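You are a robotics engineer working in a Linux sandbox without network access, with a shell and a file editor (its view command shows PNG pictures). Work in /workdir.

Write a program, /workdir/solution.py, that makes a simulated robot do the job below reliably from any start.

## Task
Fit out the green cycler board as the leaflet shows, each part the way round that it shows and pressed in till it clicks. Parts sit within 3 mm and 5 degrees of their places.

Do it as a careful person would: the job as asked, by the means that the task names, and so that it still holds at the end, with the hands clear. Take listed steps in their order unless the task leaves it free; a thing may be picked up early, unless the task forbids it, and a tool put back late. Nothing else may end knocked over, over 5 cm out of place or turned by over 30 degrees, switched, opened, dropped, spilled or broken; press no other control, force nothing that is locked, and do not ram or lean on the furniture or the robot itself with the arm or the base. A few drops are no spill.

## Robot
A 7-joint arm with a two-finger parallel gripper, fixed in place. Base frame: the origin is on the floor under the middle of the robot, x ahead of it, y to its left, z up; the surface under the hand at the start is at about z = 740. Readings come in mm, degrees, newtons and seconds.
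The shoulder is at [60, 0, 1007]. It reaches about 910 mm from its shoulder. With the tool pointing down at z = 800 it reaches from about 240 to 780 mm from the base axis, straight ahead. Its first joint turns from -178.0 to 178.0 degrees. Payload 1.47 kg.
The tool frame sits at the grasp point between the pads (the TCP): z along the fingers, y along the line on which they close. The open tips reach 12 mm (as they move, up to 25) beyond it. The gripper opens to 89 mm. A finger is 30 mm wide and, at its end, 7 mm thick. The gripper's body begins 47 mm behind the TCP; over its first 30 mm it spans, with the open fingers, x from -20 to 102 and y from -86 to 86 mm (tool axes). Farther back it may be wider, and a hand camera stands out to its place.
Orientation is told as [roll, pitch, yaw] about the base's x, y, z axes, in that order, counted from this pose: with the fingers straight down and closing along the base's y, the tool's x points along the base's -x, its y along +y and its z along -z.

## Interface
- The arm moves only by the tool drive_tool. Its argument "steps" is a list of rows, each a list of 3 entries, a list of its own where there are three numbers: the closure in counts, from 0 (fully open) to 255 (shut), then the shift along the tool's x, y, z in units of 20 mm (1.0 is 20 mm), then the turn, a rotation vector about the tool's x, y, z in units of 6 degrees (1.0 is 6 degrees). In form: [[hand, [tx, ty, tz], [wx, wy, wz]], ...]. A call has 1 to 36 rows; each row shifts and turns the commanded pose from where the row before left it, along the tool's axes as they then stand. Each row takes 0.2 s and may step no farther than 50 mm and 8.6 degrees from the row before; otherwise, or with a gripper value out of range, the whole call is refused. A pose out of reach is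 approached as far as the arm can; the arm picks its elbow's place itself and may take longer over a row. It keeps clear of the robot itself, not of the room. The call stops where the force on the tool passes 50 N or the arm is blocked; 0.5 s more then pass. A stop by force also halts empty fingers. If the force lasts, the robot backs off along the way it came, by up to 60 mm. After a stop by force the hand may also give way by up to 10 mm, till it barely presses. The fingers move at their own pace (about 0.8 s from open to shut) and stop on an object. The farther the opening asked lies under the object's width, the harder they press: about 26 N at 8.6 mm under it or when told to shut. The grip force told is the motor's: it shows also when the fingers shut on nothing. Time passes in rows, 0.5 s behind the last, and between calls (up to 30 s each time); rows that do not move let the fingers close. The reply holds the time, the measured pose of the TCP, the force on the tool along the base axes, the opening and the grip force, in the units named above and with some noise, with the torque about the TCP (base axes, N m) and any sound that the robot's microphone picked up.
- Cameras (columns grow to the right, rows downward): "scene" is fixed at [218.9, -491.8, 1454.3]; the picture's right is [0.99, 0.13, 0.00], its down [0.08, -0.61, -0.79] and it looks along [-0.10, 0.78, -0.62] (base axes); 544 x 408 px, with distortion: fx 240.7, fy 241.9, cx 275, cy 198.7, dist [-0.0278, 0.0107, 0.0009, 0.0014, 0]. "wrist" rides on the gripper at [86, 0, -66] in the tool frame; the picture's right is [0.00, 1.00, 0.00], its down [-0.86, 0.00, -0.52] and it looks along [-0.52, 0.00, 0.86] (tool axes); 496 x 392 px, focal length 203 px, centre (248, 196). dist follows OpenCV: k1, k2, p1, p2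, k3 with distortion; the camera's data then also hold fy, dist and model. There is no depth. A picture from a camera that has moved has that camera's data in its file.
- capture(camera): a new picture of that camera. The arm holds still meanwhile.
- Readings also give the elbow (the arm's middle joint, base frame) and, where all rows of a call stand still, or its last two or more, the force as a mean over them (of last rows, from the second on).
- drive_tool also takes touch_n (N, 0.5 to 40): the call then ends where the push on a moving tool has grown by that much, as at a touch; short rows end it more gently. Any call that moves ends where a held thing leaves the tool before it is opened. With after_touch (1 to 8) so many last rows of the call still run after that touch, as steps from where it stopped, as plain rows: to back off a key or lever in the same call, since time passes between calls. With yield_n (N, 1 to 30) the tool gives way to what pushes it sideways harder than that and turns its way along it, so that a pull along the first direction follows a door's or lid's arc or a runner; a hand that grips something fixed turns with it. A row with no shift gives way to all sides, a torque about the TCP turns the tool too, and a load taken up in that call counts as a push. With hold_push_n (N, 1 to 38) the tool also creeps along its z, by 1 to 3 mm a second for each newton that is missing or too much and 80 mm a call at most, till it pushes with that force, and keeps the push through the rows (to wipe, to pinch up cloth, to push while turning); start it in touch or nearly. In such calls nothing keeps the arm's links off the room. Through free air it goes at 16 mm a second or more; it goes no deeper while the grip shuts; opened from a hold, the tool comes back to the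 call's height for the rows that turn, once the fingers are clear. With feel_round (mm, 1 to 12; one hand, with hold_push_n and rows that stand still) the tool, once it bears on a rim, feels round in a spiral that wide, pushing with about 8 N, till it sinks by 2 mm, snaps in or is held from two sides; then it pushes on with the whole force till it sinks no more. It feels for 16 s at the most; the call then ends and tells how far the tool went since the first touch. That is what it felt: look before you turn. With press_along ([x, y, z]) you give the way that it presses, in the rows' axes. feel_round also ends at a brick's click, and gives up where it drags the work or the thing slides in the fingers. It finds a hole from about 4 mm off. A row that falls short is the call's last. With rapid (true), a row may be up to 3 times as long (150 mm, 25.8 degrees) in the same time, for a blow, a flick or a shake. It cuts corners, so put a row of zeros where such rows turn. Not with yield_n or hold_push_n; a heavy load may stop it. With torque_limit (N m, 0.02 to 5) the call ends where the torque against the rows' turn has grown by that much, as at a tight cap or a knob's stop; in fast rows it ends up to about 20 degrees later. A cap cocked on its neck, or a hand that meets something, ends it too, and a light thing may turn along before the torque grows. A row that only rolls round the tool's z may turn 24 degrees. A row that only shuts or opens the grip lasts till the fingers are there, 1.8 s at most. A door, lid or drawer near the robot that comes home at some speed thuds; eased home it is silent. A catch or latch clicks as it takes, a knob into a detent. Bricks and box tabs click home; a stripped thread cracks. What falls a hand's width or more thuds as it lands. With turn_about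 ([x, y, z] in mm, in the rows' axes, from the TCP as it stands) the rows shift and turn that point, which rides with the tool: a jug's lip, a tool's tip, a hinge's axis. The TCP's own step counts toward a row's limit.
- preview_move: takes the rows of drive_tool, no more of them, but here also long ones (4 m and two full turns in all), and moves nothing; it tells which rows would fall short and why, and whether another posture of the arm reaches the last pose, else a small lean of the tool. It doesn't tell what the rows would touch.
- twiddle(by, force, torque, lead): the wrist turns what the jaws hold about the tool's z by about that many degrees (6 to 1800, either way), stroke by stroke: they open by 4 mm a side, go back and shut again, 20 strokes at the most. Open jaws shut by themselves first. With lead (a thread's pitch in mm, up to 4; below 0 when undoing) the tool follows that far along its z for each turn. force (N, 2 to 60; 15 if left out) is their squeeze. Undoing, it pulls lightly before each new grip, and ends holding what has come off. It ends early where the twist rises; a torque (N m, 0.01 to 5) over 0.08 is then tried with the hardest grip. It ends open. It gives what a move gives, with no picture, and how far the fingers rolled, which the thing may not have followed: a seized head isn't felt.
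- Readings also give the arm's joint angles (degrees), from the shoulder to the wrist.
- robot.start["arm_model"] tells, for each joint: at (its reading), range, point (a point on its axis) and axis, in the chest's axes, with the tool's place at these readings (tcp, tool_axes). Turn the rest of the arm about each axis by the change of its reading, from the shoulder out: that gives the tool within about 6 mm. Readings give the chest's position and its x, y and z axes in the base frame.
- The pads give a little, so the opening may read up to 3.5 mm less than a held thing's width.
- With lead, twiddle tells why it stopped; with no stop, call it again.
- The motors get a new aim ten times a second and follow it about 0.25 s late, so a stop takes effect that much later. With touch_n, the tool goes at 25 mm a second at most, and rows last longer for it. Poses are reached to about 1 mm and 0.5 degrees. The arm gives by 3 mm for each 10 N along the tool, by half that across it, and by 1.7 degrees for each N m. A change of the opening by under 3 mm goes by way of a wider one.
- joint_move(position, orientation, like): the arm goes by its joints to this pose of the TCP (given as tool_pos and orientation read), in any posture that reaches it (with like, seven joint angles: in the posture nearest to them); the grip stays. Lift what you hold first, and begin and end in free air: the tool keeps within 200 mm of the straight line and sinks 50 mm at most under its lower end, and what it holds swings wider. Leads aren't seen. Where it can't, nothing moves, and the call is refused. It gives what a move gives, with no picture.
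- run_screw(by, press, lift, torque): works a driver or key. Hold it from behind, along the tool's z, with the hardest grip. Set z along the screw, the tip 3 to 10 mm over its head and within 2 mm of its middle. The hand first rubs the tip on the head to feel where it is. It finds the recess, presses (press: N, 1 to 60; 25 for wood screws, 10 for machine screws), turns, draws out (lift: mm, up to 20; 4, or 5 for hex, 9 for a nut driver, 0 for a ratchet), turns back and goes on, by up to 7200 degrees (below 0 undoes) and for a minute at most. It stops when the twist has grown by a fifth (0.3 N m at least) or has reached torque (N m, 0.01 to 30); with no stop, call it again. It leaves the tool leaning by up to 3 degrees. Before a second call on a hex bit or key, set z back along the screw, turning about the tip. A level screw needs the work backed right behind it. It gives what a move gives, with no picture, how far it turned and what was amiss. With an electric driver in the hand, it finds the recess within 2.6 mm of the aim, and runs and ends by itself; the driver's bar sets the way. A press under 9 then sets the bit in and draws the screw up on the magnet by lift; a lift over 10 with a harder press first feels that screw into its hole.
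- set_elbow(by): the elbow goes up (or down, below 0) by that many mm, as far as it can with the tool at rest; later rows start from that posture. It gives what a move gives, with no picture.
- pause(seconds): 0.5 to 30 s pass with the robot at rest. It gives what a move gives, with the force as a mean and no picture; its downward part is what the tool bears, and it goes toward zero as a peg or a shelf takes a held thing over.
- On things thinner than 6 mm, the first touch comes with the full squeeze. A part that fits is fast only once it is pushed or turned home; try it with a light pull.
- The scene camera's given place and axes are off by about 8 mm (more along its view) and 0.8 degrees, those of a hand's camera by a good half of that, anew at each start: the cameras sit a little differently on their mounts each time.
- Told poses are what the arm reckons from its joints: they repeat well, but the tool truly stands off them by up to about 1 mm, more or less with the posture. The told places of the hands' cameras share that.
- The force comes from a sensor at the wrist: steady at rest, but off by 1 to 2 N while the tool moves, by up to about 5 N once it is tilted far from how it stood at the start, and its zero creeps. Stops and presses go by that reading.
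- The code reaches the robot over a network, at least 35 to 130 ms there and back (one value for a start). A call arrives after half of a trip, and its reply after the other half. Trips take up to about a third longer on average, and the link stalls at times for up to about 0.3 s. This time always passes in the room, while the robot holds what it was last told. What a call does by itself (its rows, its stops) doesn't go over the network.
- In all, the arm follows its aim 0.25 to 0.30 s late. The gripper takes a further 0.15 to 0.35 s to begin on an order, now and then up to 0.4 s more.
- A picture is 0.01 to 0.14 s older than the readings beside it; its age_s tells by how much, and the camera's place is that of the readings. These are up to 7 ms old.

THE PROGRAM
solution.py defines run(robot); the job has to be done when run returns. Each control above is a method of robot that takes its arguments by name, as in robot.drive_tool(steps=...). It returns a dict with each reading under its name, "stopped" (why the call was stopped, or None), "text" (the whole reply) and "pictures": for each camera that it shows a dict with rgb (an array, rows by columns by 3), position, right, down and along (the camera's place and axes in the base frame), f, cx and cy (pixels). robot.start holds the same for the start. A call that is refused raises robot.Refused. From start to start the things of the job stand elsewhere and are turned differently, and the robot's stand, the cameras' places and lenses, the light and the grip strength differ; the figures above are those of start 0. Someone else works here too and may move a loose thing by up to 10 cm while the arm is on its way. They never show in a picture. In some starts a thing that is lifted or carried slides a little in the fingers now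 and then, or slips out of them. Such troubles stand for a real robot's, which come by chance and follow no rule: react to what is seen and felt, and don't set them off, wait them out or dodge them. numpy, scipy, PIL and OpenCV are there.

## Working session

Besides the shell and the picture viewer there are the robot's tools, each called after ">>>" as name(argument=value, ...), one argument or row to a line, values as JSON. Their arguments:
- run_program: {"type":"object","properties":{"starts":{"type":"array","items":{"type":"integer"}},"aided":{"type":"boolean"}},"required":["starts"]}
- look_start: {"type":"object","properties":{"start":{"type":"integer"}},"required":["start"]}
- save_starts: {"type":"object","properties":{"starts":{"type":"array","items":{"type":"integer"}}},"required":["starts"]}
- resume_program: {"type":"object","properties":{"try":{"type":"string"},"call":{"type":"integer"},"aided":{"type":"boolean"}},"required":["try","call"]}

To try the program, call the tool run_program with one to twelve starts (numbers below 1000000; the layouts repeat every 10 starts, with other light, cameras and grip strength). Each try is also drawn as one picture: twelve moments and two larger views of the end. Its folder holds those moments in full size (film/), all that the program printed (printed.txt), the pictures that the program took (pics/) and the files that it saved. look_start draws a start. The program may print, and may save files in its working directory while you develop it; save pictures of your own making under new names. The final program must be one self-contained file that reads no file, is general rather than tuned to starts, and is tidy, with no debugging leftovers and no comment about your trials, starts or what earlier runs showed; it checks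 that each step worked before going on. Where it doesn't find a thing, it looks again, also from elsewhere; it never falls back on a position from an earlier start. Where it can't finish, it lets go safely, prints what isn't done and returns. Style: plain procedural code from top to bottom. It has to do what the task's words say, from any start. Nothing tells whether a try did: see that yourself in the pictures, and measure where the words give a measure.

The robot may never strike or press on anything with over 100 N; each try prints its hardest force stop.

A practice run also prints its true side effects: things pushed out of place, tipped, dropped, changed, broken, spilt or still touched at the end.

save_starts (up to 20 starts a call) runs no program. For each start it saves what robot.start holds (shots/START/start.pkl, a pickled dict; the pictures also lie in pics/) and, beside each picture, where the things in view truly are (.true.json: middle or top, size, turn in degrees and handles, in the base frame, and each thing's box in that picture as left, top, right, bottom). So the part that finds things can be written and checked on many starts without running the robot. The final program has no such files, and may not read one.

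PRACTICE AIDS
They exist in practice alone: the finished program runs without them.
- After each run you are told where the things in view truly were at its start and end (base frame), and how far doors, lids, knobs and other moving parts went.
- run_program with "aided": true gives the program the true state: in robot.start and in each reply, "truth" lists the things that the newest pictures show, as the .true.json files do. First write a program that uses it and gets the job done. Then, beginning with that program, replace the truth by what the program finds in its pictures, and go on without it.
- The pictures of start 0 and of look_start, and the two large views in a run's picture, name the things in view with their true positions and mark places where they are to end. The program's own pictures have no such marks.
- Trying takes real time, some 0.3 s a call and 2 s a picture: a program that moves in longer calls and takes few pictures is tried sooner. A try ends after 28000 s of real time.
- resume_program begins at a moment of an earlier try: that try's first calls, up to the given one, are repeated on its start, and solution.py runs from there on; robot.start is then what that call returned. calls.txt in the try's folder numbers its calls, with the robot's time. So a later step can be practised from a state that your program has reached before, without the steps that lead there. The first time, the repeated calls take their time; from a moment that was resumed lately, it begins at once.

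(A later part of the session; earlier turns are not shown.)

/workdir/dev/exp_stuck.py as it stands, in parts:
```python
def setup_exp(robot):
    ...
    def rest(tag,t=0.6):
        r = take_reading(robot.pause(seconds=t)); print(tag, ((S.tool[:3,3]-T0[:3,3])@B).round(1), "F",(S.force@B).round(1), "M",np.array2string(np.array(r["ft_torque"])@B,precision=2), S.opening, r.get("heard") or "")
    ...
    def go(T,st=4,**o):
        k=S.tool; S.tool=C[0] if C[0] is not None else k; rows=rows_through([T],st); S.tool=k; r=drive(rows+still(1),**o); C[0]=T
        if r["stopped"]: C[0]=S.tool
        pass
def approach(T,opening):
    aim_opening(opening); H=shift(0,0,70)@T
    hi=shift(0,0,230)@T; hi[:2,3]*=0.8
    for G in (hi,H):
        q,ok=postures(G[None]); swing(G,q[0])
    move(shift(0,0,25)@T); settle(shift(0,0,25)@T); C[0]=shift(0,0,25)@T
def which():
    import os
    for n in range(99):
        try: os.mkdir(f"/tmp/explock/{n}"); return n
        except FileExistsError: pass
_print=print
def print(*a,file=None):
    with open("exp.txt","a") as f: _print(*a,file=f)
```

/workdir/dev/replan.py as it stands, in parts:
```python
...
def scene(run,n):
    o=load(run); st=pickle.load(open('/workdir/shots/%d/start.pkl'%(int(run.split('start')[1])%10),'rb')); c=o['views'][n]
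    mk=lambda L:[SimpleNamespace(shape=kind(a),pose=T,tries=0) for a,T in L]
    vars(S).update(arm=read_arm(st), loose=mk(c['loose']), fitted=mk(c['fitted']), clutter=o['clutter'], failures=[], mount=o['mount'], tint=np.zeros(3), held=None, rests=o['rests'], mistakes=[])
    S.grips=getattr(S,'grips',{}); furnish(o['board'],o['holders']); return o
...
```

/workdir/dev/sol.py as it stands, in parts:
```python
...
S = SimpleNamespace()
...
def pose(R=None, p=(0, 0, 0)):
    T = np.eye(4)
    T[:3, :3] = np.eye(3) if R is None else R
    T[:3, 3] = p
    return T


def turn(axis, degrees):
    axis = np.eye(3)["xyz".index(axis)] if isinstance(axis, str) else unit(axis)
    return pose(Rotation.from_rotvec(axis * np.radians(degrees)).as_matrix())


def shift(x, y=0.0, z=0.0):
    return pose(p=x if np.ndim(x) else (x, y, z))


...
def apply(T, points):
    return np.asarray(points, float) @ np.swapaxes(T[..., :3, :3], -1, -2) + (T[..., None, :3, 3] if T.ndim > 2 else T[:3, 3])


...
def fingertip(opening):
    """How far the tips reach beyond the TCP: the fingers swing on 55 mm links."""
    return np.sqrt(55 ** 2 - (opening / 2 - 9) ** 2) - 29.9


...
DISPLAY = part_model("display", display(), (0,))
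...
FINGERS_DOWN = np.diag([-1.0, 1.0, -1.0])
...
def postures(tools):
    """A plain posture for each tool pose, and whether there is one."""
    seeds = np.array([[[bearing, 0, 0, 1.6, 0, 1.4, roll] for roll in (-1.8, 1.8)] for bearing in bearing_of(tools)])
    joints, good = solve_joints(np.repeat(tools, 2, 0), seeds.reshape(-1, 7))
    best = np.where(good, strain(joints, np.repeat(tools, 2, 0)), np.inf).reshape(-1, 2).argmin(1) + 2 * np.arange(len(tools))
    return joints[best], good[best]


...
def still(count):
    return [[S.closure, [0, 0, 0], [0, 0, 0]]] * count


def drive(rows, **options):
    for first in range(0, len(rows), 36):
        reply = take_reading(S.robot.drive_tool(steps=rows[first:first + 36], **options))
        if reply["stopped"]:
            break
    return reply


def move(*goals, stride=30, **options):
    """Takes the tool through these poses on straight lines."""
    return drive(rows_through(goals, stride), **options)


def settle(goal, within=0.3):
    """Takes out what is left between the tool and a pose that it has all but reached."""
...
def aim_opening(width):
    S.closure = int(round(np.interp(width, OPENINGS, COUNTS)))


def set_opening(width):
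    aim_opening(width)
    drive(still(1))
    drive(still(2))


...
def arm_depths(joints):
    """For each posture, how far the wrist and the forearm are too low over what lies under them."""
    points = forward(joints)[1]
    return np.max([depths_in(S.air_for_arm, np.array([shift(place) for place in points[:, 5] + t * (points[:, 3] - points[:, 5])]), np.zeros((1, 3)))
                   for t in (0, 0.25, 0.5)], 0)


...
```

```bash
cd /workdir; grep -H -E " hang " runs/*/log.txt | cut -c1-100 | awk -F: '{k=$1; c[k]++; if (c[k]<=5) print}' | head -30; grep -H -E " lifted .* 3[3-7]\.[0-9] " runs/0[3-6]*1/log.txt | cut -c1-120 | head -20; grep -l "def setup_exp" dev/*.py; cat $(grep -l "def setup_exp" dev/*.py | head -1); cat dev/exp_pinch.py | head -40
```

```text
runs/035_start55/log.txt: 311 #30 hang [ 0.3  0.3 -4.3] 26.6
runs/035_start55/log.txt: 322 #30 hang [ 0.3  0.  -4.1] 26.6
runs/035_start55/log.txt: 332 #30 hang [ 0.5  0.1 -4.2] 26.6
runs/035_start55/log.txt: 343 #30 hang [ 0.2  0.2 -4.1] 26.6
runs/035_start55/log.txt: 354 #30 hang [ 0.3  0.2 -4.2] 26.6
runs/037_start1/log.txt: 184 #21 hang [ 0.1 -0.6 -0.4] 0.0
runs/037_start1/log.txt: 242 #25 hang [ 0.1 -1.   0. ] 0.0
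runs/037_start1/log.txt: 298 #29 hang [ 0.1 -0.7 -0.2] 0.0
runs/037_start1/log.txt: 531 #50 hang [ 0.5 -0.6  0.2] 0.0
runs/037_start1/log.txt: 576 #53 hang [ 0.9 -0.6 -0.1] 0.0
runs/037_start11/log.txt: 292 #31 hang [ 0.1  0.4 -0.8] 0.0
runs/037_start11/log.txt: 444 #43 hang [-0.4  0.3 -2.5] 0.0
runs/037_start11/log.txt: 512 #48 hang [-0.3  0.4 -2.5] 0.0
runs/037_start11/log.txt: 581 #53 hang [ 0.3  0.4 -0.8] 0.0
runs/037_start21/log.txt: 246 #26 hang [-0.6 -0.6 -0.6] 0.0
runs/037_start21/log.txt: 407 #39 hang [ 0.2 -0.6  0.1] 0.0
runs/037_start21/log.txt: 524 #48 hang [-0.1 -0.9 -0.1] 0.0
runs/037_start21/log.txt: 592 #53 hang [ 0.1 -1.2  0.2] 0.0
runs/037_start21/log.txt: 781 #70 hang [ 0.2 -1.4  0. ] 0.0
runs/037_start31/log.txt: 240 #26 hang [0.1 0.2 0.4] 0.0
runs/037_start31/log.txt: 420 #44 hang [-0.5  0.1  0.1] 0.0
runs/037_start31/log.txt: 598 #59 hang [-0.3  0.6 -0.2] 0.0
runs/041_start11/log.txt: 251 #25 hang [ 0.   0.5 -0.9] 0.0
runs/041_start31/log.txt: 498 #49 hang [-0.2  0.4  0. ] 0.0
runs/041_start5/log.txt: 375 #33 hang [ 0.2  0.7 -3.8] 26.9
runs/041_start5/log.txt: 431 #33 hang [ 0.4  0.4 -3.7] 26.9
runs/041_start5/log.txt: 486 #33 hang [ 0.2  0.2 -3.4] 26.9
runs/041_start5/log.txt: 542 #33 hang [ 0.1  0.6 -2.1] 26.9
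runs/043_start21/log.txt: 360 #33 hang [-0.3 -1.1 -0.1] 0.0
runs/043_start21/log.txt: 428 #38 hang [ 0.2 -1.1 -0.5] 0.0
runs/037_start1/log.txt: 173 #21 lifted [ 0. -0.  0.] 36.0 [ 1.4  0.1 -3.9]
runs/037_start1/log.txt: 232 #25 lifted [ 0. -0.  0.] 36.0 [ 1.1 -1.2 -4.3]
runs/037_start1/log.txt: 403 #38 lifted [ 0. -0.  0.] 36.0 [ 1.1 -1.7 -2.2]
runs/037_start1/log.txt: 441 #42 lifted [0. 0. 0.] 36.0 [ 1.4 -0.4 -1.5]
runs/037_start1/log.txt: 521 #50 lifted [0. 0. 0.] 36.0 [ 0.6 -0.8 -2.2]
runs/037_start1/log.txt: 565 #53 lifted [0. 0. 0.] 36.0 [ 0.9 -0.6 -3.6]
runs/037_start1/log.txt: 674 #62 lifted [0. 0. 0.] 36.0 [ 1.4 -1.6 -3.1]
runs/037_start11/log.txt: 281 #31 lifted [ 0. -0.  0.] 34.4 [ 0.6 -0.2 -4.4]
runs/037_start11/log.txt: 433 #43 lifted [ 0. -0.  0.] 35.9 [ 0.4  0.6 -6.1]
runs/037_start11/log.txt: 502 #48 lifted [ 0. -0.  0.] 35.9 [ 1.8  0.  -5.9]
runs/037_start11/log.txt: 570 #53 lifted [ 0. -0.  0.] 35.9 [ 0.  -0.1 -3.9]
runs/037_start21/log.txt: 235 #26 lifted [ 0. -0.  0.] 36.0 [-2.2 -2.7 -2.6]
runs/037_start21/log.txt: 397 #39 lifted [ 0. -0.  0.] 36.4 [ 3.7  0.7 -6.3]
runs/037_start21/log.txt: 514 #48 lifted [ 0. -0.  0.] 36.0 [ 1.4 -1.9 -3.2]
runs/037_start21/log.txt: 582 #53 lifted [ 0. -0.  0.] 36.0 [-0.1 -1.1 -2.9]
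runs/037_start21/log.txt: 770 #70 lifted [ 0. -0.  0.] 35.6 [ 3.2  0.  -7.3]
runs/037_start21/log.txt: 839 #75 lifted [ 0. -0.  0.] 36.0 [ 0.3 -0.8 -4. ]
runs/037_start31/log.txt: 229 #26 lifted [ 0. -0.  0.] 36.0 [ 0.7  0.2 -2.9]
runs/037_start31/log.txt: 409 #44 lifted [ 0. -0.  0.] 36.0 [  9.3   4.8 -10.7]
runs/037_start31/log.txt: 474 #49 lifted [ 0. -0.  0.] 36.0 [ 11.1   5.1 -12.8]
dev/exp_stuck.py
def setup_exp(robot):
    global B, C, T0, rest, pic, go, truth
    vars(S).update(robot=robot, arm=read_arm(robot.start), bias=np.zeros(3), pictures=0, closure=0, latched=0, jolts=0, mount=np.eye(4), loose=[], fitted=[], held=None)
    _take(robot.start)
    B=turn("z",-45)[:3,:3]; C=[None]; T0=np.eye(4)
    def rest(tag,t=0.6):
        r = take_reading(robot.pause(seconds=t)); print(tag, ((S.tool[:3,3]-T0[:3,3])@B).round(1), "F",(S.force@B).round(1), "M",np.array2string(np.array(r["ft_torque"])@B,precision=2), S.opening, r.get("heard") or "")
    def pic(n,names=("conv","knob")):
        r=robot.capture(camera="wrist"); cv2.imwrite(f"p{n}.png", r["pictures"]["wrist"]["rgb"][:,:,::-1])
        print("   truth",[(e["name"][:5],e["centre"],e.get("yaw"),e.get("tilt")) for e in r.get("truth") or [] if any(k in e["name"] for k in names)])
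    def go(T,st=4,**o):
        k=S.tool; S.tool=C[0] if C[0] is not None else k; rows=rows_through([T],st); S.tool=k; r=drive(rows+still(1),**o); C[0]=T
        if r["stopped"]: C[0]=S.tool
        pass
def approach(T,opening):
    aim_opening(opening); H=shift(0,0,70)@T
    hi=shift(0,0,230)@T; hi[:2,3]*=0.8
    for G in (hi,H):
        q,ok=postures(G[None]); swing(G,q[0])
    move(shift(0,0,25)@T); settle(shift(0,0,25)@T); C[0]=shift(0,0,25)@T
def which():
    import os
    for n in range(99):
        try: os.mkdir(f"/tmp/explock/{n}"); return n
        except FileExistsError: pass
_print=print
def print(*a,file=None):
    with open("exp.txt","a") as f: _print(*a,file=f)
def now(robot):
    r=robot.capture(camera="wrist"); e=[e for e in r.get("truth") or [] if "conv" in e["name"]][0]
    d=(np.array(e["centre"])-(781,95,760))@B
    return shift(e["centre"][0],e["centre"][1],757)@turn("z",e["yaw"]), "%d/%d z%d y%d t%d"%(*d.round(),e["yaw"]+131,e["tilt"]), e
def wide(P,x,z,a,w): 
    return max([P@shift(x,0,z)@pose(FINGERS_DOWN)@turn("y",s*a)@shift(0,0,-fingertip(w)) for s in (1,-1)],key=lambda T:T[:2,2]@T[:2,3])
def long(P,x,z,w,a=0):
    return max([P@shift(x,0,z)@turn("z",s)@pose(FINGERS_DOWN)@turn("y",b)@shift(0,0,-fingertip(w)) for b in (a,-a) for s in (90,-90)],key=lambda T:T[:2,2]@T[:2,3]-0.1*T[:2,0]@T[:2,3])
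def run2(robot):
    global T0
    setup_exp(robot); n=which(); print("EXP",n)
    P=shift(781,95,757)@turn("z",-131); out=[]
    T0=wide(P,0,3,10,36); approach(T0,46)
    def look(tag):
        nonlocal P
        P,s,e=now(robot); out.append(tag+s); return e
    def to(T):
        if angle_between(T,S.tool)>30:
            go(shift(0,0,30)@S.tool,10); G=shift(0,0,55)@T; q,ok=postures(G[None]); swing(G,q[0]); C[0]=G
        go(shift(0,0,30)@T,10)
    def up(T,w): set_opening(w); C[0]=S.tool; go(shift(0,0,35)@T,10)
    def lift():
        T=wide(P,0,3,10,36); aim_opening(48); to(T); drive(still(3)); f0,t0=S.force,S.torque; go(T); set_opening(0); free=True
        for h in (16,28):
            if free: move(shift(0,0,h)@T,stride=4); drive(still(6)); free=S.opening>33 and f0[2]-S.force[2]<2.2 and np.linalg.norm(S.torque-t0)<0.2
        if S.opening>33: move(shift(0,0,1)@T,stride=4)
        up(T,48); look("FREE " if free else "lift "); return free
    if n!=4: lift(); lift()
    w0,w1,push,slide=[(80,68,25,0),(80,60,25,0),(72,58,12,0),(80,70,25,5),(80,66,20,0)][n]; print(w0,w1,push,slide)
    for k in range(3):
        T=long(P,w0/2-31,0,w0); aim_opening(w0); to(T); go(shift(0,0,3)@T); T0=T; go(shift(0,0,-4)@T,2,touch_n=4)
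        drive(still(8),hold_push_n=push); rest("pressed")
        aim_opening(w1); drive(still(10),hold_push_n=push); rest("pinched")
        if slide: C[0]=S.tool; move(shift(slide*P[:3,0])@S.tool,stride=0.5,hold_push_n=push); rest("slid")
        rest("3s",3); look("pinch ")
        move(shift(0,0,4)@T); up(T,w0); e=look("")
        if e["tilt"]>8 or lift(): break
    print(" | ".join(out))
def run(robot):
    try: run2(robot)
```

```bash
cd /workdir
cat > dev/exp_hang.py <<'E'
def now(robot):
    r=robot.capture(camera="wrist"); e=[e for e in r.get("truth") or [] if "conv" in e["name"]][0]
    d=(np.array(e["centre"])-(781,95,760))@B
    return shift(e["centre"][0],e["centre"][1],757)@turn("z",e["yaw"]), "%d/%d z%d y%d t%d"%(*d.round(),e["yaw"]+131,e["tilt"]), e
def wide(P,x,z,a,w): 
    return max([P@shift(x,0,z)@pose(FINGERS_DOWN)@turn("y",s*a)@shift(0,0,-fingertip(w)) for s in (1,-1)],key=lambda T:T[:2,2]@T[:2,3])
def run2(robot):
    global T0
    setup_exp(robot); n=which(); print("EXP",n)
    P=shift(781,95,757)@turn("z",-131); out=[]
    T0=wide(P,0,3,10,36); approach(T0,46)
    def look(tag):
        nonlocal P
        P,s,e=now(robot); out.append(tag+s); return e
    def to(T): go(shift(0,0,30)@T,10)
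    def up(T,w): set_opening(w); C[0]=S.tool; go(shift(0,0,35)@T,10)
    def lift():
        T=wide(P,0,3,10,36); aim_opening(48); to(T); drive(still(3)); f0,t0=S.force,S.torque; go(T); set_opening(0); free=True
        for h in (16,28):
            if free: move(shift(0,0,h)@T,stride=4); drive(still(6)); free=S.opening>33 and f0[2]-S.force[2]<2.2 and np.linalg.norm(S.torque-t0)<0.2
        if S.opening>33: move(shift(0,0,1)@T,stride=4)
        up(T,48); look("FREE " if free else "lift "); return free
    lift()
    x,h,w=[(14,2,0),(14,4,0),(0,3,0),(14,3,32),(20,1.2,0)][n]; print(x,h,w)
    T=wide(P,x,1,0,36); aim_opening(46); to(T); go(shift(0,0,3)@T); settle(shift(0,0,3)@T); C[0]=S.tool; T0=T; rest("idle",1); go(T,2); set_opening(w); rest("shut",1); C[0]=S.tool; T=S.tool
    for k in range(8):
        go(shift(0,0,h+0.5*k)@T,1); rest("up",1); rest("  ",20); e=look("")
        if S.opening<33: break
    if S.opening>33: go(shift(0,0,20)@T,2); rest("20",1); look("20 "); go(T)
    up(T,48); look("end ")
    print(" | ".join(out))
def run(robot):
    try: run2(robot)
    except SystemExit: pass
    _print(open("exp.txt").read())
E
cat dev/sol.py dev/exp_stuck.py dev/exp_hang.py > solution.py; rm -rf /tmp/explock; mkdir /tmp/explock; tail -5 dev/exp_stuck.py
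```

```text
        try: os.mkdir(f"/tmp/explock/{n}"); return n
        except FileExistsError: pass
_print=print
def print(*a,file=None):
    with open("exp.txt","a") as f: _print(*a,file=f)
```

>>> run_program(
  starts=[1,11,21,31,41],
  aided=true,
)

```text
start 1: the program ran to its end; ended at 243 s after 69 calls; force stops 1, the hardest at 50 N; side effects: none; picture: runs/062_start1/film.png
truly, at the start (base frame, mm): blue relay middle [334.0, 633.0, 758.0], turned 33.0 degrees; red fuse middle [397.0, 209.0, 744.0], turned -90.0 degrees; terminal block middle [775.0, 19.0, 753.0], turned -172.0 degrees; grey relay middle [145.0, 472.0, 758.0], turned -175.0 degrees; yellow fuse middle [377.0, 254.0, 748.0], turned -26.0 degrees; terminal block middle [369.0, 157.0, 753.0], turned -145.0 degrees; grey relay middle [325.0, 197.0, 758.0], turned 172.0 degrees; blue fuse middle [377.0, 395.0, 748.0], turned -168.0 degrees; terminal block middle [431.0, 139.0, 753.0], turned -72.0 degrees; blue relay middle [279.0, 271.0, 758.0], turned 164.0 degrees; green fuse middle [384.0, 544.0, 744.0], turned -112.0 degrees; terminal block middle [493.0, 94.0, 753.0], turned -147.0 degrees; converter module middle [781.0, 95.0, 760.0], turned -131.0 degrees; display module middle [508.0, 16.0, 750.0], turned -59.0 degrees; red knob middle [698.0, -6.0, 765.0], turned -10.0 degrees; white knob middle [665.0, -25.0, 765.0], turned -27.0 degrees
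truly, at the end (base frame, mm): blue relay middle [334.0, 633.0, 758.0], turned 33.0 degrees; red fuse middle [397.0, 209.0, 744.0], turned -90.0 degrees; terminal block middle [775.0, 19.0, 753.0], turned -172.0 degrees; grey relay middle [145.0, 472.0, 758.0], turned -175.0 degrees; yellow fuse middle [377.0, 254.0, 748.0], turned -26.0 degrees; terminal block middle [369.0, 157.0, 753.0], turned -145.0 degrees; grey relay middle [325.0, 197.0, 758.0], turned 172.0 degrees; blue fuse middle [377.0, 395.0, 748.0], turned -168.0 degrees; terminal block middle [431.0, 139.0, 753.0], turned -72.0 degrees; blue relay middle [279.0, 271.0, 758.0], turned 164.0 degrees; green fuse middle [384.0, 544.0, 744.0], turned -112.0 degrees; terminal block middle [493.0, 94.0, 753.0], turned -147.0 degrees; converter module middle [788.0, 118.0, 763.0], turned -130.0 degrees; display module middle [508.0, 16.0, 750.0], turned -59.0 degrees; red knob middle [683.0, 22.0, 765.0], turned 1.0 degrees; white knob middle [664.0, 11.0, 765.0], turned -21.0 degrees
EXP 1
  24 #-1    > stopped in row 6: the held thing left the tool None [ 0.2 -0.2 -0.3] 6.8
14 4 0
idle [0.4 0.4 3. ] F [ 0.2 -0.4 -0.5] M [ 0.06  0.04 -0.01] 45.2 
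shut [-0.9  0.3  2.6] F [ 2.8 -0.2  0.4] M [ 0.2  -1.09 -0.03] 36.0 
up [-0.4 -0.1  4.7] F [0.4 0.  1.6] M [-0.1   0.34 -0.22] 36.0 
   [0.2 0.1 4.2] F [ 1.3 -1.9  0.2] M [0.05 0.01 0.36] 36.0 
up [0.2 0.1 4.2] F [ 1.6 -1.8  0.1] M [0.01 0.01 0.35] 36.0 
   [ 0.6 -0.5  4.1] F [ 1.3 -3.3 -0.2] M [0.04 0.07 0.34] 36.0 
up [ 0.7 -0.4  4.1] F [ 0.7 -3.5 -1. ] M [-0.01  0.08  0.34] 36.0 
   [ 0.7 -0.3  4.2] F [ 0.7 -3.5 -0.6] M [0.04 0.04 0.34] 36.0 
up [ 0.9 -0.4  4.2] F [ 0.8 -3.5 -0.9] M [0.05 0.02 0.34] 36.0 
   [ 0.4 -0.2  4.3] F [ 2.2 -2.8 -1.7] M [0.04 0.05 0.34] 36.0 
up [-0.2  0.3  7. ] F [ 1.3 -1.1 -0.1] M [0.11 0.11 0.24] 36.0 
   [ 0.2 -0.8  5.9] F [ 0.7 -4.   0. ] M [0.07 0.14 0.35] 36.0 
up [ 0.1 -0.7  5.9] F [ 0.6 -3.9  0. ] M [0.08 0.12 0.34] 36.0 
   [ 0.3 -0.7  6. ] F [ 1.  -3.7 -0.1] M [0.02 0.12 0.34] 36.0 
up [ 0.3 -0.7  6. ] F [ 0.9 -3.6 -1.1] M [0.06 0.1  0.34] 36.0 
   [ 0.3 -0.7  6.2] F [ 0.9 -3.5 -0.8] M [0.02 0.09 0.35] 36.0 
up [ 0.3 -0.7  6.2] F [ 1.1 -3.5 -1.1] M [0.01 0.11 0.34] 36.0 
   [ 0.3 -0.7  6.2] F [ 1.  -3.7 -0.7] M [0.03 0.11 0.35] 36.0 
 235 #-1    > stopped in row 9: the held thing left the tool None [-0.2 -0.6 -0.4] 0.0
20 [-0.2  1.  22.6] F [ 0.6 -0.3  0.1] M [ 0.06  0.1  -0.01] 0.0 
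 239 #-1    > stopped in row 8: F passed its limit at 50 N (the readings are from af None [ 0.5 -0.7  2. ] 0.0
lift 0/1 z0 y-1 t0 | -1/18 z0 y-1 t0 | -1/18 z0 y-1 t0 | 0/17 z0 y-1 t1 | -1/18 z0 y-1 t1 | -1/18 z0 y-1 t0 | -1/18 z0 y-1 t0 | -1/18 z0 y-1 t1 | -1/18 z0 y-1 t1 | 20 -7/20 z0 y1 t0 | end -11/21 z3 y1 t8

start 11: the program ran to its end; ended at 236 s after 64 calls; force stops 0; side effects: none; picture: runs/062_start11/film.png
truly, at the start (base frame, mm): blue relay middle [334.0, 633.0, 758.0], turned 33.0 degrees; red fuse middle [397.0, 209.0, 744.0], turned -90.0 degrees; terminal block middle [775.0, 19.0, 753.0], turned -172.0 degrees; grey relay middle [145.0, 472.0, 758.0], turned -175.0 degrees; yellow fuse middle [377.0, 254.0, 748.0], turned -26.0 degrees; terminal block middle [369.0, 157.0, 753.0], turned -145.0 degrees; grey relay middle [325.0, 197.0, 758.0], turned 172.0 degrees; blue fuse middle [377.0, 395.0, 748.0], turned -168.0 degrees; terminal block middle [431.0, 139.0, 753.0], turned -72.0 degrees; blue relay middle [279.0, 271.0, 758.0], turned 164.0 degrees; green fuse middle [384.0, 544.0, 744.0], turned -112.0 degrees; terminal block middle [493.0, 94.0, 753.0], turned -147.0 degrees; converter module middle [781.0, 95.0, 760.0], turned -131.0 degrees; display module middle [508.0, 16.0, 750.0], turned -59.0 degrees; red knob middle [698.0, -6.0, 765.0], turned -10.0 degrees; white knob middle [665.0, -25.0, 765.0], turned -27.0 degrees
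truly, at the end (base frame, mm): blue relay middle [334.0, 633.0, 758.0], turned 33.0 degrees; red fuse middle [397.0, 209.0, 744.0], turned -90.0 degrees; terminal block middle [777.0, 18.0, 753.0], turned -173.0 degrees; grey relay middle [145.0, 472.0, 758.0], turned -175.0 degrees; yellow fuse middle [377.0, 254.0, 748.0], turned -26.0 degrees; terminal block middle [369.0, 157.0, 753.0], turned -145.0 degrees; grey relay middle [325.0, 197.0, 758.0], turned 172.0 degrees; blue fuse middle [377.0, 395.0, 748.0], turned -168.0 degrees; terminal block middle [431.0, 139.0, 753.0], turned -72.0 degrees; blue relay middle [279.0, 271.0, 758.0], turned 164.0 degrees; green fuse middle [384.0, 544.0, 744.0], turned -112.0 degrees; terminal block middle [493.0, 94.0, 753.0], turned -147.0 degrees; converter module middle [792.0, 116.0, 760.0], turned -129.0 degrees; display module middle [508.0, 16.0, 750.0], turned -59.0 degrees; red knob middle [779.0, 68.0, 765.0], turned -38.0 degrees; white knob middle [749.0, 53.0, 767.0], turned -9.0 degrees
EXP 4
  21 #-1    > stopped in row 6: the held thing left the tool None [-0.1  0.4 -1. ] 0.0
20 1.2 0
idle [-0.2 -0.1  2.1] F [ 0.  -0.1  0. ] M [0.   0.   0.01] 45.6 
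shut [ 0.4 -0.1 -0.8] F [-1.6 -0.9  0. ] M [ 0.27 -0.13 -0.17] 35.9 
up [ 0.4 -0.2  1.2] F [ 1.3  0.4 -1.5] M [-0.18  0.03  0.26] 35.9 
   [ 0.1 -0.5 -0.4] F [1.6 0.5 0. ] M [-0.11  0.07  0.24] 35.5 
up [ 0.6 -0.6  0.7] F [ 0.5 -1.2  0. ] M [-0.05 -0.02  0.33] 35.9 
   [ 0.4 -0.5  1.2] F [ 1.1 -0.9  0.2] M [-0.11  0.05  0.34] 35.9 
up [ 0.4 -0.8  1.3] F [ 1.1 -1.7  0.1] M [-0.09  0.09  0.29] 35.9 
   [ 0.2 -0.1  3. ] F [ 1.  -0.3  2.2] M [-0.03  0.07  0.19] 35.9 
up [ 0.1 -0.5  2.4] F [ 0.6 -1.1  2.8] M [-0.06  0.04  0.27] 35.9 
   [ 0.4 -0.3  2.8] F [ 0.6 -1.3  2. ] M [-0.04  0.06  0.18] 35.9 
up [0.4 0.1 2.9] F [ 0.5 -0.6  1. ] M [-0.08  0.08  0.2 ] 35.9 
   [0.6 0.2 2.8] F [ 1.   0.7 -5.3] M [-0.57  0.09  0.04] 35.9 
up [ 0.2 -0.7  2.9] F [-0.1 -1.5  1.2] M [-0.07  0.11  0.22] 35.9 
   [-0.1 -0.1  3.7] F [-0.4 -0.3 -2.1] M [-0.09 -0.12  0.21] 35.9 
up [ 0.4 -0.7  3.9] F [ 0.  -1.4 -0.8] M [-0.08 -0.04  0.23] 35.9 
   [ 0.4 -0.6  3.5] F [-0.1 -1.4  2. ] M [ 0.13 -0.08  0.1 ] 35.5 
up [ 0.2 -0.6  4.1] F [ 0.2 -1.9  2.1] M [-0.3   0.03  0.06] 35.9 
   [ 0.4 -1.   4.3] F [ 0.6 -1.2 -0.6] M [0.08 0.06 0.32] 35.9 
 227 #-1    > stopped in row 10: the held thing left the tool None [0.6 0.2 0. ] 0.0
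20 [ 0.7  2.6 24. ] F [-0.2  0.2  0.1] M [-0.05 -0.02  0.  ] 0.0 
lift 1/4 z0 y0 t0 | -1/21 z0 y0 t1 | -1/21 z0 y1 t0 | -1/22 z0 y1 t0 | -1/22 z0 y1 t0 | -1/22 z0 y1 t0 | -1/21 z0 y1 t0 | -1/22 z0 y1 t0 | -1/22 z0 y1 t0 | 20 -4/23 z0 y2 t0 | end -7/23 z0 y2 t0

start 21: the program ran to its end; ended at 244 s after 69 calls; force stops 1, the hardest at 50 N; side effects: none; picture: runs/062_start21/film.png
truly, at the start (base frame, mm): blue relay middle [334.0, 633.0, 758.0], turned 33.0 degrees; red fuse middle [397.0, 209.0, 744.0], turned -90.0 degrees; terminal block middle [775.0, 19.0, 753.0], turned -172.0 degrees; grey relay middle [145.0, 472.0, 758.0], turned -175.0 degrees; yellow fuse middle [377.0, 254.0, 748.0], turned -26.0 degrees; terminal block middle [369.0, 157.0, 753.0], turned -145.0 degrees; grey relay middle [325.0, 197.0, 758.0], turned 172.0 degrees; blue fuse middle [377.0, 395.0, 748.0], turned -168.0 degrees; terminal block middle [431.0, 139.0, 753.0], turned -72.0 degrees; blue relay middle [279.0, 271.0, 758.0], turned 164.0 degrees; green fuse middle [384.0, 544.0, 744.0], turned -112.0 degrees; terminal block middle [493.0, 94.0, 753.0], turned -147.0 degrees; converter module middle [781.0, 95.0, 760.0], turned -131.0 degrees; display module middle [508.0, 16.0, 750.0], turned -59.0 degrees; red knob middle [698.0, -6.0, 765.0], turned -10.0 degrees; white knob middle [665.0, -25.0, 765.0], turned -27.0 degrees
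truly, at the end (base frame, mm): red fuse middle [397.0, 209.0, 744.0], turned -90.0 degrees; terminal block middle [775.0, 19.0, 753.0], turned -172.0 degrees; yellow fuse middle [377.0, 254.0, 748.0], turned -26.0 degrees; terminal block middle [369.0, 157.0, 753.0], turned -145.0 degrees; grey relay middle [325.0, 197.0, 758.0], turned 172.0 degrees; terminal block middle [431.0, 139.0, 753.0], turned -72.0 degrees; blue relay middle [279.0, 271.0, 758.0], turned 164.0 degrees; terminal block middle [493.0, 94.0, 753.0], turned -147.0 degrees; converter module middle [792.0, 110.0, 760.0], turned -131.0 degrees; display module middle [508.0, 16.0, 750.0], turned -59.0 degrees; red knob middle [646.0, 27.0, 765.0], turned -59.0 degrees; white knob middle [641.0, 46.0, 765.0], turned -60.0 degrees; heat sink middle [809.0, 202.0, 751.0], turned 104.0 degrees; module holder middle [690.0, 69.0, 752.0], turned -46.0 degrees; cycler board leaflet middle [641.0, 420.0, 873.0], turned -43.0 degrees; folded t-shirt middle [910.0, -314.0, 792.0], turned -45.0 degrees
EXP 2
  22 #-1    > stopped in row 6: the held thing left the tool None [-0.1 -0.9 -0.2] 0.0
0 3 0
idle [-2.  -2.3  2.9] F [ 0.1 -0.6  0.2] M [0.08 0.03 0.  ] 45.2 
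shut [-2.  -2.   2.3] F [-1.8 -4.5  5.9] M [0.03 0.04 0.22] 36.0 
up [-1.6 -2.6  4.1] F [0.1 0.4 3.1] M [-0.38  0.08  0.23] 36.0 
   [-2.7 -2.7  3.9] F [-3.8 -4.7 -2.1] M [ 0.06 -0.06 -0.18] 36.4 
up [-1.8 -1.8  4.8] F [-1.6 -3.3  1.6] M [0.15 0.12 0.15] 36.0 
   [-1.5 -1.8  3.9] F [ 0.6 -3.3  6. ] M [ 0.24 -0.01  0.16] 36.0 
up [-1.5 -1.9  5. ] F [-1.4 -4.   1.4] M [0.09 0.25 0.2 ] 36.0 
   [-1.8 -2.6  4.5] F [-0.8 -2.8  1.3] M [ 0.01 -0.01  0.34] 36.0 
up [-2.3 -3.1  5.4] F [ 1.1 -0.4  0.2] M [-0.04 -0.05  0.38] 36.0 
   [-2.1 -3.4  4.8] F [-1.3 -3.2  0.7] M [0.06 0.01 0.35] 36.0 
up [-2.  -3.3  4.8] F [-1.2 -4.9  0.7] M [0.05 0.12 0.34] 36.0 
   [-1.7 -3.1  4.9] F [-1.1 -4.6 -0.1] M [0.05 0.05 0.34] 36.0 
up [-1.7 -3.1  4.8] F [-0.5 -3.  -0.9] M [0.06 0.13 0.35] 36.0 
   [-1.5 -2.8  6.8] F [-0.1 -2.6  1.9] M [0.07 0.07 0.36] 36.0 
up [-1.6 -2.3  6.6] F [-0.9 -2.1  1.4] M [0.11 0.01 0.37] 36.0 
   [-1.5 -2.5  6.9] F [-0.8 -2.8  0.9] M [0.04 0.23 0.17] 36.0 
up [-1.5 -2.5  7.1] F [-0.8 -3.5  1.3] M [0.06 0.01 0.32] 36.0 
   [-1.3 -1.6  6.9] F [ 0.8 -0.9  0.3] M [0.17 0.03 0.38] 36.0 
 236 #-1    > stopped in row 9: the held thing left the tool None [-0.1 -0.1  0. ] 0.0
20 [-2.1 -0.8 24.8] F [ 0.2 -0.6  0.1] M [0.08 0.01 0.  ] 0.0 
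 239 #-1    > stopped in row 6: F passed its limit at 50 N (the readings are from af None [-0.2 -0.3  0.9] 0.0
lift 1/1 z0 y-1 t0 | -2/6 z0 y-1 t0 | -1/7 z0 y-1 t0 | -2/18 z0 y-1 t1 | -3/18 z0 y-1 t0 | -3/18 z0 y0 t0 | -3/18 z0 y-1 t0 | -3/17 z0 y-1 t0 | -2/19 z0 y0 t0 | 20 -3/18 z0 y0 t0 | end -3/18 z0 y0 t0

start 31: the program ran to its end; ended at 240 s after 69 calls; force stops 0; side effects: none; picture: runs/062_start31/film.png
truly, at the start (base frame, mm): blue relay middle [334.0, 633.0, 758.0], turned 33.0 degrees; red fuse middle [397.0, 209.0, 744.0], turned -90.0 degrees; terminal block middle [775.0, 19.0, 753.0], turned -172.0 degrees; grey relay middle [145.0, 472.0, 758.0], turned -175.0 degrees; yellow fuse middle [377.0, 254.0, 748.0], turned -26.0 degrees; terminal block middle [369.0, 157.0, 753.0], turned -145.0 degrees; grey relay middle [325.0, 197.0, 758.0], turned 172.0 degrees; blue fuse middle [377.0, 395.0, 748.0], turned -168.0 degrees; terminal block middle [431.0, 139.0, 753.0], turned -72.0 degrees; blue relay middle [279.0, 271.0, 758.0], turned 164.0 degrees; green fuse middle [384.0, 544.0, 744.0], turned -112.0 degrees; terminal block middle [493.0, 94.0, 753.0], turned -147.0 degrees; converter module middle [781.0, 95.0, 760.0], turned -131.0 degrees; display module middle [508.0, 16.0, 750.0], turned -59.0 degrees; red knob middle [698.0, -6.0, 765.0], turned -10.0 degrees; white knob middle [665.0, -25.0, 765.0], turned -27.0 degrees
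truly, at the end (base frame, mm): red fuse middle [397.0, 209.0, 744.0], turned -90.0 degrees; terminal block middle [775.0, 19.0, 753.0], turned -172.0 degrees; grey relay middle [145.0, 472.0, 758.0], turned -175.0 degrees; yellow fuse middle [377.0, 254.0, 748.0], turned -26.0 degrees; terminal block middle [369.0, 157.0, 753.0], turned -145.0 degrees; grey relay middle [325.0, 197.0, 758.0], turned 172.0 degrees; blue fuse middle [377.0, 395.0, 748.0], turned -168.0 degrees; terminal block middle [431.0, 139.0, 753.0], turned -72.0 degrees; blue relay middle [279.0, 271.0, 758.0], turned 164.0 degrees; terminal block middle [493.0, 94.0, 753.0], turned -147.0 degrees; converter module middle [785.0, 123.0, 764.0], turned -129.0 degrees; display module middle [508.0, 16.0, 750.0], turned -59.0 degrees; red knob middle [663.0, -20.0, 765.0], turned -63.0 degrees; white knob middle [643.0, -21.0, 765.0], turned 3.0 degrees; heat sink middle [809.0, 202.0, 751.0], turned 104.0 degrees; module holder middle [689.0, 74.0, 752.0], turned -44.0 degrees
EXP 3
  22 #-1    > stopped in row 6: the held thing left the tool None [ 0.3  0.2 -0.1] 0.0
14 3 32
idle [-0.4  0.5  3.1] F [ 0.3  0.4 -0.2] M [-0.06  0.04  0.  ] 46.0 
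shut [ 0.4 -0.8 -0.2] F [ 1.1 -1.3  0. ] M [-0.06  0.11  0.05] 36.0 
up [0.4 0.3 3.3] F [-1.1  0.6  5.1] M [-0.06 -0.01  0.16] 36.0 
   [ 0.2 -0.1  3.3] F [-1.1 -0.4  3. ] M [-0.01  0.11  0.12] 36.0 
up [ 0.9 -0.1  3.3] F [1.6 0.1 0.7] M [ 0.04 -0.01 -0.25] 36.0 
   [ 0.3 -0.1  3.1] F [-1.  -2.   2.8] M [-0.17  0.27  0.19] 36.0 
up [0.6 0.9 6.4] F [-0.8 -0.7  3.6] M [ 0.06 -0.05  0.07] 36.0 
   [ 1.6 -0.8  3.5] F [-0.2 -1.5 -0.6] M [-0.47  0.3   0.11] 36.0 
up [ 0.7 -0.8  3.3] F [ 0.9 -0.1 -3.1] M [-0.15  0.11  0.12] 36.0 
   [0.8 0.4 4.2] F [1.  1.4 1. ] M [ 0.17  0.11 -0.15] 36.0 
up [1.  0.2 5. ] F [ 0.6  0.1 -1. ] M [-0.    0.03  0.18] 36.0 
   [ 0.3 -0.4  3.9] F [ 0.2 -1.3  2.5] M [-0.07 -0.03  0.05] 36.0 
up [ 0.8 -0.5  5.2] F [-0.4 -1.8 -3.2] M [-0.43  0.02  0.22] 36.0 
   [ 1.  -0.5  4.8] F [-0.4 -2.5  5.2] M [0.08 0.2  0.06] 35.5 
up [0.1 0.1 5.7] F [-0.2  0.9  0.5] M [0.1  0.11 0.16] 36.0 
   [ 0.3 -0.6  4.5] F [-1.  -1.8  0.7] M [-0.01  0.04  0.1 ] 36.0 
up [ 1.4 -0.5  6.8] F [ 0.2 -2.3  3.2] M [-0.27  0.07 -0.03] 36.0 
   [ 1.5 -1.   4.8] F [-0.4 -1.3 -2.2] M [0.04 0.08 0.03] 36.0 
 231 #-1    > stopped in row 6: the held thing left the tool None [-0.2  0.   0.5] 31.2
20 [ 0.4 -0.3 15.2] F [-0.1  0.1  0.2] M [-0.01 -0.01 -0.01] 32.0 
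lift -4/3 z0 y1 t0 | -5/11 z0 y1 t1 | -6/23 z0 y2 t0 | -6/23 z0 y2 t0 | -6/21 z0 y1 t0 | -7/23 z0 y2 t0 | -6/23 z0 y2 t0 | -7/23 z0 y2 t0 | -5/22 z0 y1 t0 | 20 -13/22 z0 y1 t0 | end -17/23 z4 y2 t6

start 41: the program ran to its end; ended at 242 s after 69 calls; force stops 0; side effects: none; picture: runs/062_start41/film.png
truly, at the start (base frame, mm): blue relay middle [334.0, 633.0, 758.0], turned 33.0 degrees; red fuse middle [397.0, 209.0, 744.0], turned -90.0 degrees; terminal block middle [775.0, 19.0, 753.0], turned -172.0 degrees; grey relay middle [145.0, 472.0, 758.0], turned -175.0 degrees; yellow fuse middle [377.0, 254.0, 748.0], turned -26.0 degrees; terminal block middle [369.0, 157.0, 753.0], turned -145.0 degrees; grey relay middle [325.0, 197.0, 758.0], turned 172.0 degrees; blue fuse middle [377.0, 395.0, 748.0], turned -168.0 degrees; terminal block middle [431.0, 139.0, 753.0], turned -72.0 degrees; blue relay middle [279.0, 271.0, 758.0], turned 164.0 degrees; green fuse middle [384.0, 544.0, 744.0], turned -112.0 degrees; terminal block middle [493.0, 94.0, 753.0], turned -147.0 degrees; converter module middle [781.0, 95.0, 760.0], turned -131.0 degrees; display module middle [508.0, 16.0, 750.0], turned -59.0 degrees; red knob middle [698.0, -6.0, 765.0], turned -10.0 degrees; white knob middle [665.0, -25.0, 765.0], turned -27.0 degrees
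truly, at the end (base frame, mm): blue relay middle [334.0, 633.0, 758.0], turned 33.0 degrees; red fuse middle [397.0, 209.0, 744.0], turned -90.0 degrees; terminal block middle [775.0, 19.0, 753.0], turned -172.0 degrees; grey relay middle [145.0, 472.0, 758.0], turned -175.0 degrees; yellow fuse middle [377.0, 254.0, 748.0], turned -26.0 degrees; terminal block middle [369.0, 157.0, 753.0], turned -145.0 degrees; grey relay middle [325.0, 197.0, 758.0], turned 172.0 degrees; blue fuse middle [377.0, 395.0, 748.0], turned -168.0 degrees; terminal block middle [431.0, 139.0, 753.0], turned -72.0 degrees; blue relay middle [279.0, 271.0, 758.0], turned 164.0 degrees; green fuse middle [384.0, 544.0, 744.0], turned -112.0 degrees; terminal block middle [493.0, 94.0, 753.0], turned -147.0 degrees; converter module middle [793.0, 113.0, 760.0], turned -130.0 degrees; display module middle [508.0, 16.0, 750.0], turned -59.0 degrees; red knob middle [666.0, 18.0, 765.0], turned -8.0 degrees; white knob middle [653.0, 3.0, 765.0], turned -29.0 degrees
EXP 0
  24 #-1    > stopped in row 5: the held thing left the tool None [0.3 0.  0.3] 0.0
14 2 0
idle [-0.1 -0.5  2.5] F [ 0.1 -0.1  0.3] M [0.01 0.03 0.  ] 45.2 
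shut [0.2 0.5 1.6] F [-2.3 -0.5  4.9] M [ 0.37 -0.59 -0.1 ] 36.0 
up [0.4 1.1 3.9] F [-1.6 -1.5  1.3] M [ 0.11 -0.02 -0.33] 36.0 
   [0.  0.8 3.7] F [-3.1 -3.   4.3] M [0.13 0.04 0.23] 36.0 
up [-0.1  0.4  3.6] F [ 0.1 -2.1  2.9] M [0.16 0.21 0.35] 36.0 
   [-0.5  0.   3.9] F [ 0.2 -2.2  3.1] M [0.02 0.15 0.27] 36.0 
up [-0.3  0.8  3.9] F [-3.1 -4.5  6.9] M [0.08 0.16 0.32] 36.0 
   [-0.1  0.4  4.1] F [-0.6 -2.1  4. ] M [0.06 0.07 0.34] 36.0 
up [-0.1  0.4  4. ] F [ 0.2 -0.6  3.5] M [-0.09 -0.02  0.32] 36.0 
   [0.6 0.5 3.8] F [ 2.3 -3.2  3.6] M [-0.14 -0.21  0.11] 36.0 
up [0.2 0.3 3.8] F [-1.5 -1.2  1.6] M [-0.06  0.07  0.37] 36.0 
   [0.5 0.5 4. ] F [ 0.  -2.1  0.9] M [-0.02 -0.04  0.36] 36.0 
up [0.5 0.5 4. ] F [ 0.1 -2.2  0.9] M [ 0.   -0.01  0.36] 36.0 
   [0.8 0.5 4.1] F [-0.3 -1.6  1.4] M [-0.14  0.07  0.41] 36.0 
up [-0.1  0.3  4. ] F [-1.8 -2.3  2.5] M [ 0.06 -0.05  0.32] 36.0 
   [0.4 0.1 4.3] F [ 0.1 -3.3  1.1] M [0.01 0.06 0.33] 36.0 
up [0.6 0.2 4.3] F [ 0.4 -2.8 -0.5] M [-0.02  0.04  0.35] 36.0 
   [0.7 0.2 4.4] F [ 0.3 -3.  -0.7] M [-0.03 -0.01  0.35] 36.0 
20 [ 0.2  0.4 19.7] F [ 0.1 -0.2  0.2] M [ 0.04 -0.01  0.  ] 0.0 
 238 #-1    > stopped in row 1: the held thing left the tool None [-0.2 -0.1  0.2] 0.0
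lift -1/5 z0 y0 t0 | -1/16 z0 y0 t0 | -3/20 z0 y0 t0 | -2/19 z0 y0 t0 | -1/20 z0 y0 t0 | -1/20 z0 y0 t0 | -1/20 z0 y0 t0 | -1/20 z0 y0 t0 | -1/20 z0 y0 t0 | 20 -4/21 z0 y1 t0 | end -4/21 z0 y1 t0
```

```bash
cd /workdir
cat > /tmp/t3.py <<'E'
import sys; sys.path.insert(0,'/workdir/dev')
from replan import *
o=scene('061_start93',0); p=[p for p in S.loose if p.shape is DISPLAY][0]
b=np.degrees(np.arctan2(69,928-60))
for z in (744,752,765):
  for tilt in (30,40,50,55,60,65,70,75):
    out=[]
    for roll in (0,45,90,180):
        rs=np.arange(820,1000,2.)
        tools=np.array([shift(r*np.cos(np.radians(b)),r*np.sin(np.radians(b)),z)@turn('z',b)@turn('y',-tilt)@turn('z',roll)@pose(FINGERS_DOWN)@shift(0,0,-fingertip(20)) for r in rs])
        J,g=postures(tools); d=arm_depths(J); out.append("%d(%d)"%(rs[g].max() if g.any() else 0, d[g][-1] if g.any() else 0))
    print(z,tilt,out)
print(np.linalg.norm(apply(p.pose,p.shape.corners)[:8,:2],axis=1), apply(p.pose,p.shape.corners)[:8,2])
E
OMP_NUM_THREADS=1 python /tmp/t3.py
```

```text
744 30 ['906(-88)', '908(-87)', '906(-87)', '906(-87)']
744 40 ['932(-50)', '934(-49)', '934(-49)', '934(-49)']
744 50 ['948(-7)', '948(-6)', '948(-6)', '948(-6)']
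744 55 ['952(14)', '952(16)', '952(16)', '952(15)']
744 60 ['952(37)', '952(38)', '952(39)', '952(38)']
744 65 ['950(62)', '950(63)', '950(63)', '950(63)']
744 70 ['944(86)', '944(87)', '944(88)', '944(87)']
744 75 ['934(111)', '936(-28)', '936(-28)', '0(0)']
752 30 ['906(-96)', '908(-95)', '908(-95)', '908(-95)']
752 40 ['934(-58)', '934(-57)', '934(-57)', '934(-57)']
752 50 ['950(-15)', '950(-14)', '950(-14)', '950(-14)']
752 55 ['954(6)', '954(8)', '954(8)', '954(7)']
752 60 ['954(28)', '956(31)', '956(31)', '956(31)']
752 65 ['952(51)', '952(53)', '952(55)', '952(52)']
752 70 ['946(77)', '946(79)', '946(80)', '946(77)']
752 75 ['938(103)', '938(104)', '938(104)', '0(0)']
765 30 ['908(-109)', '908(-108)', '908(-108)', '908(-108)']
765 40 ['936(-71)', '936(-70)', '936(-70)', '936(-70)']
765 50 ['952(-28)', '954(-27)', '954(-27)', '954(-27)']
765 55 ['956(-6)', '958(-4)', '958(-4)', '958(-4)']
765 60 ['958(16)', '958(18)', '958(18)', '958(17)']
765 65 ['956(38)', '956(40)', '956(41)', '956(39)']
765 70 ['952(65)', '952(66)', '952(67)', '952(66)']
765 75 ['944(89)', '942(91)', '942(91)', '0(0)']
[959.24 962.45 949.74 952.83 909.48 912.85 899.44 902.67] [737.24 749.58 749.39 761.73 738.71 751.06 750.86 763.2 ]
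```

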